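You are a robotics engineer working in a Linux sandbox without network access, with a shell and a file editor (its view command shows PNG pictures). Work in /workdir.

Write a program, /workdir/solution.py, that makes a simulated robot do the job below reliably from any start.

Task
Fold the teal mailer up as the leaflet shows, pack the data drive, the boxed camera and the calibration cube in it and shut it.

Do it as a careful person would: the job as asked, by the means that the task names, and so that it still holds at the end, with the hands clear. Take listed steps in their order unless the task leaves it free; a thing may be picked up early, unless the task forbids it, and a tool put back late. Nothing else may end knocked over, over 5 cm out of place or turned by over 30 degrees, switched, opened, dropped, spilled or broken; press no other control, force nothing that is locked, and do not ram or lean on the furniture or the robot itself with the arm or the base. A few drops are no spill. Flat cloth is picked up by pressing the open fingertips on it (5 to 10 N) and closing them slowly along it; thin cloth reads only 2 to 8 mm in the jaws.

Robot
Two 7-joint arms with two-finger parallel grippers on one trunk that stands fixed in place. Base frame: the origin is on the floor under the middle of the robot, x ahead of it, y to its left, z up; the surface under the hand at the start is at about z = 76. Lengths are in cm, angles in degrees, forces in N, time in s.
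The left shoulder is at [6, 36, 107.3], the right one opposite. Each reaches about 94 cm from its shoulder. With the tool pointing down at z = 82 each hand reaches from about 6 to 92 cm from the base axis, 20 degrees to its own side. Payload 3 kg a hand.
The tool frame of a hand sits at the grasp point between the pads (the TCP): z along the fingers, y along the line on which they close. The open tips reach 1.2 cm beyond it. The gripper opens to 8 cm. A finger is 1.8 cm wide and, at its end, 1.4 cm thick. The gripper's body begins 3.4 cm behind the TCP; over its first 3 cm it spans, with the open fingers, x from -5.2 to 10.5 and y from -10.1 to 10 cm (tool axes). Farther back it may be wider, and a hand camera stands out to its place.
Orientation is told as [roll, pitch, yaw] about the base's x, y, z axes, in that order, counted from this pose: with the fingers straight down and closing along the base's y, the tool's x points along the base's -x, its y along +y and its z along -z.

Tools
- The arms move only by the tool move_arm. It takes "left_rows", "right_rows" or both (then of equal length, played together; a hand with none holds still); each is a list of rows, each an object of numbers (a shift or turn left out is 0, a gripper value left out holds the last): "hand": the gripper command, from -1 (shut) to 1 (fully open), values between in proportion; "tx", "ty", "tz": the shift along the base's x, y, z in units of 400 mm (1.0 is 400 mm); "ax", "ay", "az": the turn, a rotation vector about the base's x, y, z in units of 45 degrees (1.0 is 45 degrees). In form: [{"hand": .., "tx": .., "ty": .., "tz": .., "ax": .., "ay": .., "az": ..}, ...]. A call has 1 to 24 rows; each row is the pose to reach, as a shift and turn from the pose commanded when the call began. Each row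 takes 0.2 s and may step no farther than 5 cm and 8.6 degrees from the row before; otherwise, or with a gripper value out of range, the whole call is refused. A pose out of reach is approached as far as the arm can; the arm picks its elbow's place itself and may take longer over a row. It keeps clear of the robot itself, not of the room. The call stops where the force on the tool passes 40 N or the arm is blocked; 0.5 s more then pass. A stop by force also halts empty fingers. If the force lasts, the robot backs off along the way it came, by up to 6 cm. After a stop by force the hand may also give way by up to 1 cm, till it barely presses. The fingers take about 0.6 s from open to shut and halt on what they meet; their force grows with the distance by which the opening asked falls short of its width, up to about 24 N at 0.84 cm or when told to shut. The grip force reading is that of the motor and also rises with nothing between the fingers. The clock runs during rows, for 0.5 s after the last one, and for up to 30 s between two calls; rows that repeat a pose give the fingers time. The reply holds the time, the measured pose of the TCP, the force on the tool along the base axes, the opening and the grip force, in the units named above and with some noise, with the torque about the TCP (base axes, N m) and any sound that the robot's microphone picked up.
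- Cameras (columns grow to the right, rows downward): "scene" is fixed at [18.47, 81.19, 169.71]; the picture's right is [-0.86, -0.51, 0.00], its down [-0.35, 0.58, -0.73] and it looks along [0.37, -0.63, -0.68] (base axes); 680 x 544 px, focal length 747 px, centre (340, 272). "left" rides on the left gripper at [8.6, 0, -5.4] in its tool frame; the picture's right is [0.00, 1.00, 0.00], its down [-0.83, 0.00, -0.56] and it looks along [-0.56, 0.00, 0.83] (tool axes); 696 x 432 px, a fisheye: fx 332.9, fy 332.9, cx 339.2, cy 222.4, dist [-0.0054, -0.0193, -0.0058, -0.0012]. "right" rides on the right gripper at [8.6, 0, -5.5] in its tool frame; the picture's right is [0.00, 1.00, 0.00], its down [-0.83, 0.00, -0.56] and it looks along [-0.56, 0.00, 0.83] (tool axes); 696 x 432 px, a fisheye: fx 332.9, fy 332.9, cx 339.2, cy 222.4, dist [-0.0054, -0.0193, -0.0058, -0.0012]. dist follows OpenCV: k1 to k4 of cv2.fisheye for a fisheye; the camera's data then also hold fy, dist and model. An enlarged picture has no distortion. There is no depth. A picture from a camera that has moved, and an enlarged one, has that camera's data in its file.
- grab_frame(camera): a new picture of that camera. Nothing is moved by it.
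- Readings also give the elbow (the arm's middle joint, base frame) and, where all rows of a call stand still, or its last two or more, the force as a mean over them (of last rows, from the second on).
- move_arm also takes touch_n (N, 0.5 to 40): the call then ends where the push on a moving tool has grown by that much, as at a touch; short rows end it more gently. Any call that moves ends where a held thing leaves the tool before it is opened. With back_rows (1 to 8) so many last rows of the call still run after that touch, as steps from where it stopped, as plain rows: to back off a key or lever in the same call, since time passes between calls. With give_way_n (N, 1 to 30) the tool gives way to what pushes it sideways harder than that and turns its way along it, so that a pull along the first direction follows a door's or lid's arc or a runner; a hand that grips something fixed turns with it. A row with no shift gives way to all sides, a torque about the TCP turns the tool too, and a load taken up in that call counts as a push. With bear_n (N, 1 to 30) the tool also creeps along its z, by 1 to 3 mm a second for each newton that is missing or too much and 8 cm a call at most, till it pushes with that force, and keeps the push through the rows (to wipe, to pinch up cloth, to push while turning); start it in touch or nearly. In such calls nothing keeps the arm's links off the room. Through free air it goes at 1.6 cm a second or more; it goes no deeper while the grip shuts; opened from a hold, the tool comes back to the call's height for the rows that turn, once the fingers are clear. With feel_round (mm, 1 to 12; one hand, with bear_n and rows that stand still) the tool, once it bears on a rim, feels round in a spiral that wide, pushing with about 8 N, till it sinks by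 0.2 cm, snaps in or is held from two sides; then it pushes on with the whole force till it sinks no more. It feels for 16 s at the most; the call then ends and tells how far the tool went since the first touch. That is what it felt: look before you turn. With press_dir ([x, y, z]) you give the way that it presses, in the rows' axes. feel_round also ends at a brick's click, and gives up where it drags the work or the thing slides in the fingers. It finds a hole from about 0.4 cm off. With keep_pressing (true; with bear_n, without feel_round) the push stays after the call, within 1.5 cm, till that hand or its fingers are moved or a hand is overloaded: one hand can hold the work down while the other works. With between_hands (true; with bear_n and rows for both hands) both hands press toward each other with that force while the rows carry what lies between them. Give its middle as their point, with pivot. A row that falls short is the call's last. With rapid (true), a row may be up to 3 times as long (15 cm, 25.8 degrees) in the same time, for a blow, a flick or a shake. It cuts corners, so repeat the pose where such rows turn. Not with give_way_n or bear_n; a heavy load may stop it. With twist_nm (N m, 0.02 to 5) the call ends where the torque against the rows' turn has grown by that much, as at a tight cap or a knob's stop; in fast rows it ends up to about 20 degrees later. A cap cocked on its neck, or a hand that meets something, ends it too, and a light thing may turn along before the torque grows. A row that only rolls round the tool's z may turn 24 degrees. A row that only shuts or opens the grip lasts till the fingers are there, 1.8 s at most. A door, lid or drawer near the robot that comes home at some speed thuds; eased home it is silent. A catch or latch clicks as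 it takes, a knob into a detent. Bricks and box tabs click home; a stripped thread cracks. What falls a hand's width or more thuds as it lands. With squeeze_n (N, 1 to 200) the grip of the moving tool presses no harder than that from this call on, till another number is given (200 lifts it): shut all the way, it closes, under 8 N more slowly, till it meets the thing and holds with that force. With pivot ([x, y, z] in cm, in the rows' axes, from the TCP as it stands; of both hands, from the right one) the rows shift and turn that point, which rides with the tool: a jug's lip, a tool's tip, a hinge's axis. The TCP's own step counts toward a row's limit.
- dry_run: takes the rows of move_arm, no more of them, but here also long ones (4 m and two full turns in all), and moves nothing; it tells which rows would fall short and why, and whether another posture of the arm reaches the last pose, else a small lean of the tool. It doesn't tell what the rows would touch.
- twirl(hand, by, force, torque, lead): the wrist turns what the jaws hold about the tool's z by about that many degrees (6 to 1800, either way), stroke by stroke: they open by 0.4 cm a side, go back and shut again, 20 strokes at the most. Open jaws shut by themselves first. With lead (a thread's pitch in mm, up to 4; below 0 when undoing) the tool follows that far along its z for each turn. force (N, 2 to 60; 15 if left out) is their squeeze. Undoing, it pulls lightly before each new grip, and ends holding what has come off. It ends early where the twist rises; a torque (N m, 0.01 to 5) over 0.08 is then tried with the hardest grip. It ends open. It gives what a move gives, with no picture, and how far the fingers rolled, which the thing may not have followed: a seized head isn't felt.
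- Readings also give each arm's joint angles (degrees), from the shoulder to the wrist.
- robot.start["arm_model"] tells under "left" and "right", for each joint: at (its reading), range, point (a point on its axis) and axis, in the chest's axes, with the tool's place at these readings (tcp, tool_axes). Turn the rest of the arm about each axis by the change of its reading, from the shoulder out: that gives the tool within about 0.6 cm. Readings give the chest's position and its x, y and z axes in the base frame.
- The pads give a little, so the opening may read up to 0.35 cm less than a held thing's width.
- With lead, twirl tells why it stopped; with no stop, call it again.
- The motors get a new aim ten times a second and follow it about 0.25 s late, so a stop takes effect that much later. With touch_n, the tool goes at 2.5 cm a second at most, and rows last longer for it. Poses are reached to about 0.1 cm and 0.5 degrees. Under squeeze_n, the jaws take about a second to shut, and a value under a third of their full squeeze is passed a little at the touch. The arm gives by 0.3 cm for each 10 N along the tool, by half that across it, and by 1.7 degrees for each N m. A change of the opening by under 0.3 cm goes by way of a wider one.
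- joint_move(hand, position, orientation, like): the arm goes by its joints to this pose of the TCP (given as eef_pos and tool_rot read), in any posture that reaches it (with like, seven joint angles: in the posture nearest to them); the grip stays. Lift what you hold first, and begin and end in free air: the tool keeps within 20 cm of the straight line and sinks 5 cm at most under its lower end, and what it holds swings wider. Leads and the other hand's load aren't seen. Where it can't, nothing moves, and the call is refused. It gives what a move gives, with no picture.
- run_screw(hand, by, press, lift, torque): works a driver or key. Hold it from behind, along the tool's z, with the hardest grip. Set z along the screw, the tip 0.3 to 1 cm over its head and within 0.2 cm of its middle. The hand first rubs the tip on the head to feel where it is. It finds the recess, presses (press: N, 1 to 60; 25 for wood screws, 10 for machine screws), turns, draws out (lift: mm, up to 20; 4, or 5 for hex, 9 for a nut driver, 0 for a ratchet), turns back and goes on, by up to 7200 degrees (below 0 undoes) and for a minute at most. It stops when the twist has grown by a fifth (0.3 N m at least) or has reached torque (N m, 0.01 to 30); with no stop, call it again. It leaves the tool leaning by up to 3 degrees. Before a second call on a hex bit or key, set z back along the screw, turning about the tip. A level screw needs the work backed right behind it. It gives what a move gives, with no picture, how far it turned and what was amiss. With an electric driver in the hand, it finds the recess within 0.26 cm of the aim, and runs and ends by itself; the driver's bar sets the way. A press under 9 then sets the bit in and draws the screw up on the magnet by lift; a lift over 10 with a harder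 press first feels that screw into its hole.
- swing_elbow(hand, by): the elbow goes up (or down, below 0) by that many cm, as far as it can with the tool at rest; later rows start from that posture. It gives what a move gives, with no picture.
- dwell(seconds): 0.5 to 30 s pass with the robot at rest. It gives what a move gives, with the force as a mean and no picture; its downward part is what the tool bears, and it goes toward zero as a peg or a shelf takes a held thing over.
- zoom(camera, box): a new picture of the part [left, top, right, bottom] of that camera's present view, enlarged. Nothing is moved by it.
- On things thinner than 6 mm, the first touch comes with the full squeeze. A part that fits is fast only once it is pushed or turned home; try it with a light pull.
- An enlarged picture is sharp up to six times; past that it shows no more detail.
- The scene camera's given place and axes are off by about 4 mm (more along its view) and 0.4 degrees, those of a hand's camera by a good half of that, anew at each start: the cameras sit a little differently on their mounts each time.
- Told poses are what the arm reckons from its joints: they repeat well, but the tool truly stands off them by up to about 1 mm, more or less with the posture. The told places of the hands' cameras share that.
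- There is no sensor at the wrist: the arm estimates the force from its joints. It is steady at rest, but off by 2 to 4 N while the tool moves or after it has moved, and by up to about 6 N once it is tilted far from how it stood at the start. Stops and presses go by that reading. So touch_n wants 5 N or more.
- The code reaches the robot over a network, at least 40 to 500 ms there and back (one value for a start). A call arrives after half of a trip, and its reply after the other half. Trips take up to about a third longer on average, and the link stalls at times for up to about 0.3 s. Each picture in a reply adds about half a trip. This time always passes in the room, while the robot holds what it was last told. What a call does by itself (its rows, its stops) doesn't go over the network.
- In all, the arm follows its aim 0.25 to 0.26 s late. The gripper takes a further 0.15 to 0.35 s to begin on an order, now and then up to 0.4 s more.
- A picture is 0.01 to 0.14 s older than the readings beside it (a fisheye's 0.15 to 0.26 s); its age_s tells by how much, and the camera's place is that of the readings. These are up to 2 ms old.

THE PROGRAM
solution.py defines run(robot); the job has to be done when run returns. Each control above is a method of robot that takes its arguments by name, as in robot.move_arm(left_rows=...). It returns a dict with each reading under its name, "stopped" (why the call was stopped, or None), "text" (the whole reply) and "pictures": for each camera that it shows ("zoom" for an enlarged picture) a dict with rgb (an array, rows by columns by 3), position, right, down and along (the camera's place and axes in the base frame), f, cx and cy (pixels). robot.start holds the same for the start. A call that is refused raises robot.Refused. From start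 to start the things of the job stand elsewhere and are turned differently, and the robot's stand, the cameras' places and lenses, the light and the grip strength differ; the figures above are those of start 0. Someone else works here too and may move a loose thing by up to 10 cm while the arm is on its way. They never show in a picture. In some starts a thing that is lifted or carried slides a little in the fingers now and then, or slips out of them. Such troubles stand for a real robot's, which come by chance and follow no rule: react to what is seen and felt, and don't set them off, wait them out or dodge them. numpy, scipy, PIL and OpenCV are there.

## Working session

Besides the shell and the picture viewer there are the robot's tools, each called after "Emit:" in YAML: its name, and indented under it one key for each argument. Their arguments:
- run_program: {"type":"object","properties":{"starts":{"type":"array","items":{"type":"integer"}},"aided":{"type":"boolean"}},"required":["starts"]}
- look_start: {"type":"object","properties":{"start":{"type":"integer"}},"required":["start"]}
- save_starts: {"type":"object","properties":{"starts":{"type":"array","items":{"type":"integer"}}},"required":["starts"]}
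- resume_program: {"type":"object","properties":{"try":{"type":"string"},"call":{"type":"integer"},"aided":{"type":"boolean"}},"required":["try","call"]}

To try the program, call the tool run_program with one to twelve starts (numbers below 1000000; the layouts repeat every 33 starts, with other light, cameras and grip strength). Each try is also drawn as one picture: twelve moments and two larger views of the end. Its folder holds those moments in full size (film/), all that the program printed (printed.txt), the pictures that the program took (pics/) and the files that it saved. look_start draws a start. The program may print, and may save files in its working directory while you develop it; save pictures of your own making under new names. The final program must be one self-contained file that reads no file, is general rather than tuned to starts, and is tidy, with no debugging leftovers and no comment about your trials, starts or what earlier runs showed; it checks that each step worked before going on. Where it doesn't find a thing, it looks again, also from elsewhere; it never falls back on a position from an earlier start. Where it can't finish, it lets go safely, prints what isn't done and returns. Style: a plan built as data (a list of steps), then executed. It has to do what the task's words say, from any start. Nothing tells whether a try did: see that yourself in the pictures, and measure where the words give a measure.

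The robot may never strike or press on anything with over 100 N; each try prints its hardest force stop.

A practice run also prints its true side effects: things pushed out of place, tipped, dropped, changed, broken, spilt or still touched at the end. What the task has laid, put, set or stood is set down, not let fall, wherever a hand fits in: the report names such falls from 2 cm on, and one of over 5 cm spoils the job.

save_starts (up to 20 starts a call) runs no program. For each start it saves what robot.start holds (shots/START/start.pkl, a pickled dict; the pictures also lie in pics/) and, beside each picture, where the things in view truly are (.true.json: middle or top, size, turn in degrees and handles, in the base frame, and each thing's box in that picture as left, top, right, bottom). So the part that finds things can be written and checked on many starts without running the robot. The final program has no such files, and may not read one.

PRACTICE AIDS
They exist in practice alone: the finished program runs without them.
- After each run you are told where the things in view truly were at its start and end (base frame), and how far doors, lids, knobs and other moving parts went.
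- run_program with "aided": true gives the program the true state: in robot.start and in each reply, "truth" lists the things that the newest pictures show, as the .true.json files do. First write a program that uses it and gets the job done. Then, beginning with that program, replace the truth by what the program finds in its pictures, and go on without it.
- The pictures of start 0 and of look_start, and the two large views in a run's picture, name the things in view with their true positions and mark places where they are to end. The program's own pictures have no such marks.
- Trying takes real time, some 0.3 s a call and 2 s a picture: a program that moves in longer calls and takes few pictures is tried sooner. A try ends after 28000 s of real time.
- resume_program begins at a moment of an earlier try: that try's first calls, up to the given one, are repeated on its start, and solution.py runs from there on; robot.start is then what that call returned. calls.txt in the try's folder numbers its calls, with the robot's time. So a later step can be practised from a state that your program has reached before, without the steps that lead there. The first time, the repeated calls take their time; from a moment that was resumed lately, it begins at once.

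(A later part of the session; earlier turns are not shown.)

View /workdir/runs/060_start2/film.png

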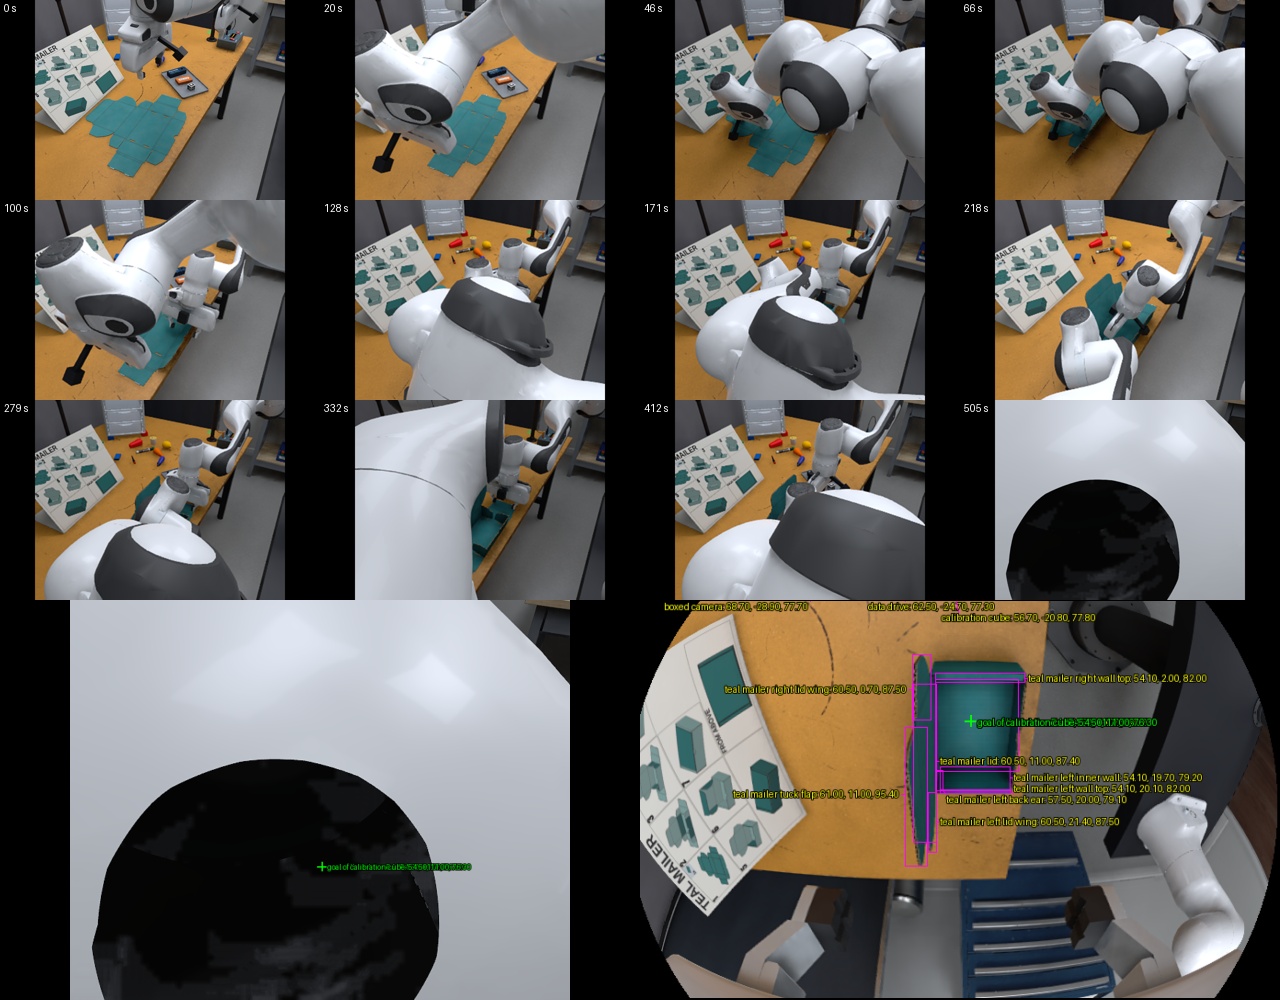

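```bash
cd /workdir/dev; wc -l *.py; cat b.sh; cat p0_geo.py p1_arm.py
```

```text
    61 aid.py
   104 aid2.py
    56 dry.py
    20 e1.py
    25 e2.py
    23 e3.py
    33 e4.py
    28 e4b.py
    19 e5.py
    26 e6.py
    14 e7.py
    22 e8.py
    39 emu.py
     9 k1.py
    19 k2.py
    51 kin.py
    19 lab.py
    17 lay.py
    84 lib0.py
     2 model.py
     9 mont.py
   164 p0_geo.py
   206 p1_arm.py
   155 p2_see.py
   156 p3_eyes.py
   610 p4_job.py
    67 p5_plan.py
    21 rect.py
   207 s1.py
    95 s1_old.py
    72 s2.py
    82 s3.py
     5 t1.py
     7 t2.py
     5 t3.py
    58 view.py
    16 xl.py
  2606 total
#!/bin/bash
# b.sh truth|own|final [extra files]
cd /workdir/dev; m=$1; shift
cat p0_geo.py p1_arm.py p2_see.py p3_eyes.py p4_job.py p5_plan.py > ../solution.py
if [ $m != final ]; then
  if [ $m = truth ]; then echo "TRUTH = True" >> ../solution.py; else echo "TRUTH = False" >> ../solution.py; fi
  cat aid2.py "$@" >> ../solution.py
fi
python -m py_compile ../solution.py
import math
from collections import namedtuple

import cv2
import numpy as np
from scipy import ndimage, optimize
from scipy.spatial.transform import Rotation

LEFT, RIGHT = 1, -1
NAME = {LEFT: "left", RIGHT: "right"}
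TABLE = 76.0


class Trouble(Exception):
    """A step has not done what it should."""


def require(condition, complaint):
    if not condition:
        raise Trouble(complaint)


# ---------------------------------------------------------------- geometry

def vec(*x):
    return np.array(x, float)


def sin(deg):
    return math.sin(math.radians(deg))


def cos(deg):
    return math.cos(math.radians(deg))


def shift(*xyz):
    pose = np.eye(4)
    pose[:3, 3] = xyz
    return pose


def turn(axis, deg, about=(0, 0, 0)):
    pose = np.eye(4)
    pose[:3, :3] = Rotation.from_rotvec(np.multiply(axis, deg), degrees=True).as_matrix()
    pose[:3, 3] = about - pose[:3, :3] @ about
    return pose


def rx(deg):
    return turn((1, 0, 0), deg)


def ry(deg):
    return turn((0, 1, 0), deg)


def rz(deg):
    return turn((0, 0, 1), deg)


def apply(pose, points):
    return np.asarray(points, float) @ pose[:3, :3].T + pose[:3, 3]


def inv(pose):
    return np.linalg.inv(pose)


def rotvec(a, b):
    """The turn that takes pose a to pose b, in degrees about the base's axes."""
    return Rotation.from_matrix(b[:3, :3] @ a[:3, :3].T).as_rotvec(degrees=True)


def heading(pose):
    return math.degrees(math.atan2(pose[1, 0], pose[0, 0]))


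def wrap(deg, period=360):
    return (deg + period / 2) % period - period / 2


def sweep(first, last, step):
    """Values from first (left out) to last, no farther apart than step."""
    return np.linspace(first, last, max(1, math.ceil(abs(last - first) / step)) + 1)[1:]


# ---------------------------------------------------------------- the mailer
# Mailer axes: origin on the table under the middle of the base, u towards the
# lid, v to the left, w up.  Outlines are those of the flat blank, in cm.

CARD = 0.3
HINGE_U, HINGE_V = 5.65, 9.33        # creases round the base
WALL = 5.78                          # height of a wall above its crease
EAR_V, WING_V = 8.99, 8.16           # creases of the ears and the wings
LID_U, TUCK_U = 11.46, 22.4          # creases of the lid and the tuck
TOP_V, INNER_V, END_V = 15.13, 15.8, 21.4


def mirrored(half):
    return half + [(u, -v) for u, v in reversed(half)]


def make_panels():
    """name -> (parent, a point on the crease, the crease's axis, outline)"""
    notch = [(-11.43 + 1.05 * cos(a), 1.05 * sin(a)) for a in (15, 50, 90)]
    panels = {
        "base": (None, (0, 0), (0, 0, 0), mirrored([(-HINGE_U, HINGE_V), (HINGE_U, HINGE_V)])),
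        "front": ("base", (-HINGE_U, 0), (0, 1, 0), mirrored(notch + [(-11.43, EAR_V), (-HINGE_U, EAR_V)])),
        "back": ("base", (HINGE_U, 0), (0, -1, 0), mirrored([(HINGE_U, EAR_V), (LID_U, EAR_V)])),
        "lid": ("back", (LID_U, 0), (0, -1, 0), mirrored([(LID_U, WING_V), (TUCK_U, WING_V)])),
        "tuck": ("lid", (TUCK_U, 0), (0, -1, 0),
                 mirrored([(TUCK_U, 7.7), (25.5, 7.7), (26.5, 7.43), (27.23, 6.7), (27.5, 5.7)])),
    }
    ear = [(11.2, EAR_V), (11.05, 11.7), (9.6, 14.2), (6.3, 14.2), (5.95, 13.8), (5.95, EAR_V)]
    wing = [(21.6, WING_V), (20.0, 13.07), (16.4, 13.07), (14.2, 11.8), (12.7, 10.2), (11.8, 8.6), (11.8, WING_V)]
    for s in (LEFT, RIGHT):
        for name, parent, v, outline in (
                ("front ear", "front", EAR_V, [(-u, v) for u, v in ear]),
                ("back ear", "back", EAR_V, ear),
                ("wing", "lid", WING_V, wing),
                ("outer", "base", HINGE_V, [(-5.77, HINGE_V), (-5.77, TOP_V), (5.77, TOP_V), (5.77, HINGE_V)]),
                ("top", ("outer", s), TOP_V, [(-5.4, TOP_V), (-5.4, INNER_V), (5.4, INNER_V), (5.4, TOP_V)]),
                ("inner", ("top", s), INNER_V, [(-5.4, INNER_V), (-5.07, END_V), (5.07, END_V), (5.4, INNER_V)])):
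            panels[name, s] = (parent, (0, s * v), (s, 0, 0), [(a, s * b) for a, b in outline])
    return panels


PANELS = make_panels()


def unfold(angles):
    """For each panel, the pose that carries it from the flat blank to its place at these crease angles."""
    poses = {}
    for name, (parent, point, axis, _) in PANELS.items():
        own = turn(axis, angles.get(name, 0.0), vec(*point, CARD / 2))
        poses[name] = own if parent is None else poses[parent] @ own
    return poses


# ---------------------------------------------------------------- the hands

DOWN = np.diag([-1.0, 1.0, -1.0, 1.0])
TIP = 1.2            # from the grasp point to the fingertips
FINGER = 1.4         # a finger's thickness
HALF_PAD = 0.88      # half of a finger's width
OPEN = 8.0
LENS = (8.6, 0, -5.4)


def along_u(side, lean=0.0, tilt=0.0):
    """Jaws closing along u, camera outward; lean is outward, tilt is towards the lid."""
    return ry(tilt) @ rx(-side * lean) @ rz(-90 * side) @ DOWN


def along_v(side, lean=0.0, tilt=0.0, yaw=0.0):
    """Jaws closing along v, camera towards the robot unless turned by yaw."""
    return ry(tilt) @ rx(-side * lean) @ rz(yaw) @ DOWN


def put(attitude, point, own=(0, 0, TIP)):
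    """The tool pose with this attitude that brings the tool's own point to the given point."""
    return shift(*point) @ attitude @ shift(*-vec(*own))



class Linkage:
    """The joints of one arm, to foresee the postures that a path takes it through."""

    SEEDS = [(*upper, wrist) for wrist in (-130, -20, 80) for upper in (
        (45, 25, -25, 120, 35, 40), (20, 20, 0, 120, 0, 45), (-5, 30, 30, 120, -20, 45),
        (-25, 45, 55, 120, -45, 45), (-40, 70, 75, 115, -70, 60))]

    def __init__(self, model, chest):
        self.chest = vec(*chest)
        self.axes = np.array([a / np.linalg.norm(a) for a in np.array(model["axis"])])
        self.points, self.at = np.array(model["point"]), np.array(model["at"])
        self.low, self.high = np.array(model["range"]).T
        self.tool = shift(*model["tcp"])
        self.tool[:3, :3] = np.transpose(model["tool_axes"])
        self.shoulder = self.chest + self.points[0]
        self.span = sum(np.linalg.norm(self.points[b] - self.points[a]) for a, b in ((0, 3), (3, 4)))
        self.wrist = apply(inv(self.tool), self.points[4])

    def spare(self, pose):
        """How much farther the arm could stretch with the tool in this pose."""
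        x, y, z = (self.shoulder - pose[:3, 3]) @ pose[:3, :3]
        return self.span - math.hypot(math.hypot(x, y) - math.hypot(*self.wrist[:2]), z - self.wrist[2])

    def forward(self, joints):
        """The tool's pose, a point on each joint and each joint's axis."""
        pose, points, axes = shift(*self.chest), [], []
        for axis, point, angle in zip(self.axes, self.points, np.radians(joints - self.at)):
            points.append(pose[:3, :3] @ point + pose[:3, 3])
            axes.append(pose[:3, :3] @ axis)
            pose[:3, :3] = pose[:3, :3] @ cv2.Rodrigues(axis * angle)[0]
            pose[:3, 3] = points[-1] - pose[:3, :3] @ point
        return pose @ self.tool, np.array(points), np.array(axes)

    def follow(self, joints, goal, rounds=2):
        """The joints after the least motion that takes the tool to a goal near by."""
        for _ in range(rounds):
            pose, points, axes = self.forward(joints)
            rates = np.vstack([np.cross(axes, pose[:3, 3] - points).T / 100, axes.T])
            miss = np.r_[(goal - pose)[:3, 3] / 100, cv2.Rodrigues(goal[:3, :3] @ pose[:3, :3].T)[0].ravel()]
            change = np.degrees(rates.T @ np.linalg.solve(rates @ rates.T + 1e-4 * np.eye(6), miss))
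            joints = np.clip(joints + change * min(1, 20 / (abs(change).max() + 1e-9)), self.low, self.high)
        return joints

    def balls(self, joints):
        """Centres and radii of balls that fill the arm from the elbow on."""
        pose, points, _ = self.forward(joints)
        chain = [points[3], points[4], apply(pose, (0, 0, -22)), apply(pose, (0, 0, -13))]
        centres = np.vstack([np.linspace(a, b, n, endpoint=False) for a, b, n in zip(chain, chain[1:], (8, 2, 2))]
                            + [apply(pose, [(0, 0, -13), (0, -8, -7), (0, 0, -7), (0, 8, -7), (9, 0, -6)])])
        return centres, np.r_[[7.0] * 8, 6.0, 6.0, 5.5, 5.0, 4.5, 2.5, 2.5, 2.5, 2.0]

    def strain(self, joints, goal, other):
        """How near a posture is to each of the arm's limits: 0 is easy, 1 is at the limit."""
        pose, points, _ = self.forward(joints)
        centres, radii = self.balls(joints)
        apart = np.linalg.norm(centres[:, None] - other[0], axis=2) - radii[:, None] - other[1]
        return np.maximum(0, vec(
            np.linalg.norm((goal - pose)[:3, 3]) * 4,
            1 - min((joints - self.low).min(), (self.high - joints).min()) / 20,
            1 - joints[5] / 25,
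            1 - apart[:13].min() / 12,
            1 - (np.hypot(*points[3][:2]) - 20) / 15,
            1 - (centres[:12, 2] - radii[:12] - TABLE).min() / 6))

    def best_start(self, path, other, now):
        """The posture at the path's first pose from which the arm follows the path most easily."""
        trials = []
        for seed in [now] + self.SEEDS:
            start = self.follow(vec(*seed), path[0], 16)
            if any(abs(start - known).max() < 8 for _, known in trials):
                continue
            joints, worst = start, 0
            for pose in path:
                joints = self.follow(joints, pose)
                worst = np.maximum(worst, self.strain(joints, pose, other))
                if worst.max() > 3:
                    break
            trials.append(((worst ** 2).sum() + 0.001 * abs(start - now).max(), start))
        return min(trials, key=lambda trial: trial[0])


class Arms:
    """Both arms: turns poses into rows and keeps track of what was last commanded."""

    def __init__(self, robot):
        self.robot = robot
        self.reading = robot.start
        self.aim = {side: self.pose(side) for side in NAME}
        self.gap = {side: min(OPEN, self.width(side)) for side in NAME}
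        self.links = {side: Linkage(robot.start["arm_model"][name], robot.start["chest position"])
                      for side, name in NAME.items()}

    def pose(self, side):
        roll, pitch, yaw = self.reading[NAME[side] + "_tool_rot"]
        return shift(*self.reading[NAME[side] + "_eef_pos"]) @ rz(yaw) @ ry(pitch) @ rx(roll) @ DOWN

    def force(self, side):
        return vec(*self.reading[NAME[side] + "_contact_force"])

    def joints(self, side):
        return vec(*self.reading[NAME[side] + "_joint angles"])

    def heard(self, sound):
        return sum(line.count(sound) for line in self.reading["text"].splitlines() if line.startswith("heard"))

    def width(self, side):
        return self.reading[NAME[side] + "_grip_width"]

    def note(self, reply):
        self.reading = reply
        return reply

    @staticmethod
    def track(pose, gap, stops, step, swing):
        """Rows (pose, opening) through the stops; a stop is a pose or a pair of pose and opening."""
        rows = []
        for stop in stops:
            goal, goal_gap = stop if isinstance(stop, tuple) else (stop, gap)
            move, spin = goal[:3, 3] - pose[:3, 3], rotvec(pose, goal)
            count = max(1, math.ceil(max(np.linalg.norm(move) / step, np.linalg.norm(spin) / swing) - 1e-6))
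            for k in np.arange(1, count + 1) / count:
                rows.append((shift(*(k * move)) @ turn(spin, k, pose[:3, 3]) @ pose, goal_gap))
            pose, gap = goal, goal_gap
        return rows

    def play(self, paths, step=4.0, swing=8.0, **options):
        """Moves the hands through their stops; tells whether they got to the end unstopped."""
        tracks = {side: self.track(self.aim[side], self.gap[side], stops, step, swing) for side, stops in paths.items()}
        length = max(map(len, tracks.values()))
        for rows in tracks.values():
            rows += rows[-1:] * (length - len(rows))
        for first in range(0, length, 24):
            call = {}
            for side, rows in tracks.items():
                start, call[NAME[side] + "_rows"] = self.aim[side], []
                for pose, gap in rows[first:first + 24]:
                    values = (*(pose[:3, 3] - start[:3, 3]) / 40, *rotvec(start, pose) / 45, gap / 4 - 1)
                    call[NAME[side] + "_rows"].append(
                        dict(zip(("tx", "ty", "tz", "ax", "ay", "az", "hand"), map(float, values))))
                    self.aim[side], self.gap[side] = pose, gap
            reply = self.note(self.robot.move_arm(**call, **options))
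            short = any(np.linalg.norm((self.pose(side) - self.aim[side])[:3, 3])
                        > 0.8 + 0.04 * np.linalg.norm(self.force(side)) for side in paths)
            if reply["stopped"] or short or "bear_n" in options:
                for side in paths:
                    self.aim[side] = self.pose(side)
                if reply["stopped"] or "bear_n" not in options:
                    return False
        return True

    def move(self, side, *stops, **options):
        self.move_both({side: stops}, **options)

    def move_both(self, paths, **options):
        if not self.play(paths, **options):
            reasons = [line for line in self.reading["text"].splitlines() if "reach" in line]
            raise Trouble(self.reading["stopped"] or " ".join(reasons) or "an arm did not get where it was sent")

    def touch(self, side, goal, force=6.0, step=0.3):
        """Goes towards the goal till the hand meets something; tells whether it did."""
        self.play({side: [goal]}, step=step, touch_n=force)
        return bool(self.reading["stopped"])

    def bear(self, side, force, **options):
        """Presses down and keeps doing so."""
        self.play({side: [self.aim[side]] * 3}, bear_n=force, keep_pressing=True, press_dir=[0, 0, -1], **options)

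    def jaws(self, side, gap, **options):
        self.move(side, (self.aim[side], gap), **options)
        return self.width(side)

    def prepare(self, side, stops):
        """Takes, in free air, the posture that suits the stops to come."""
        start = self.aim[side]
        path = [start] + [pose for pose, _ in self.track(start, 0, stops, 6, 12)]
        cost, joints = self.links[side].best_start(path, self.links[-side].balls(self.joints(-side)), self.joints(side))
        angles = Rotation.from_matrix((start @ inv(DOWN))[:3, :3]).as_euler("xyz", degrees=True)
        if abs(joints - self.joints(side)).max() > 10:
            self.note(self.robot.joint_move(hand=NAME[side], position=start[:3, 3].tolist(),
                                            orientation=angles.tolist(), like=joints.tolist()))
            self.aim[side] = self.pose(side)
            require(not self.reading["stopped"], self.reading["stopped"])

    def wait(self, seconds):
        self.note(self.robot.dwell(seconds=seconds))


    def rise(self, side, height):
        """Takes the hand straight up from wherever it has come to rest."""
        self.aim[side] = self.pose(side)
        self.play({side: [shift(0, 0, 2) @ self.aim[side]]}, step=1)
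        self.aim[side] = self.pose(side)
        self.move(side, shift(0, 0, height - 2) @ self.aim[side])

    def balls(self):
        """Centres and radii of balls that cover both arms with their fingers."""
        centres, radii = [], []
        for side, link in self.links.items():
            half = self.width(side) / 2
            fingers = [(0, way * (half + y), z) for way in (-1, 1) for y, z in ((0.7, 0.4), (1.1, -1.2), (2, -2.8))]
            arm = link.balls(self.joints(side))
            centres += [arm[0], apply(self.pose(side), fingers + [(0, y, -6) for y in (-4, 4)])]
            radii += [arm[1], [1.4] * 6 + [2.6] * 2]
        return np.vstack(centres), np.concatenate(radii)
```

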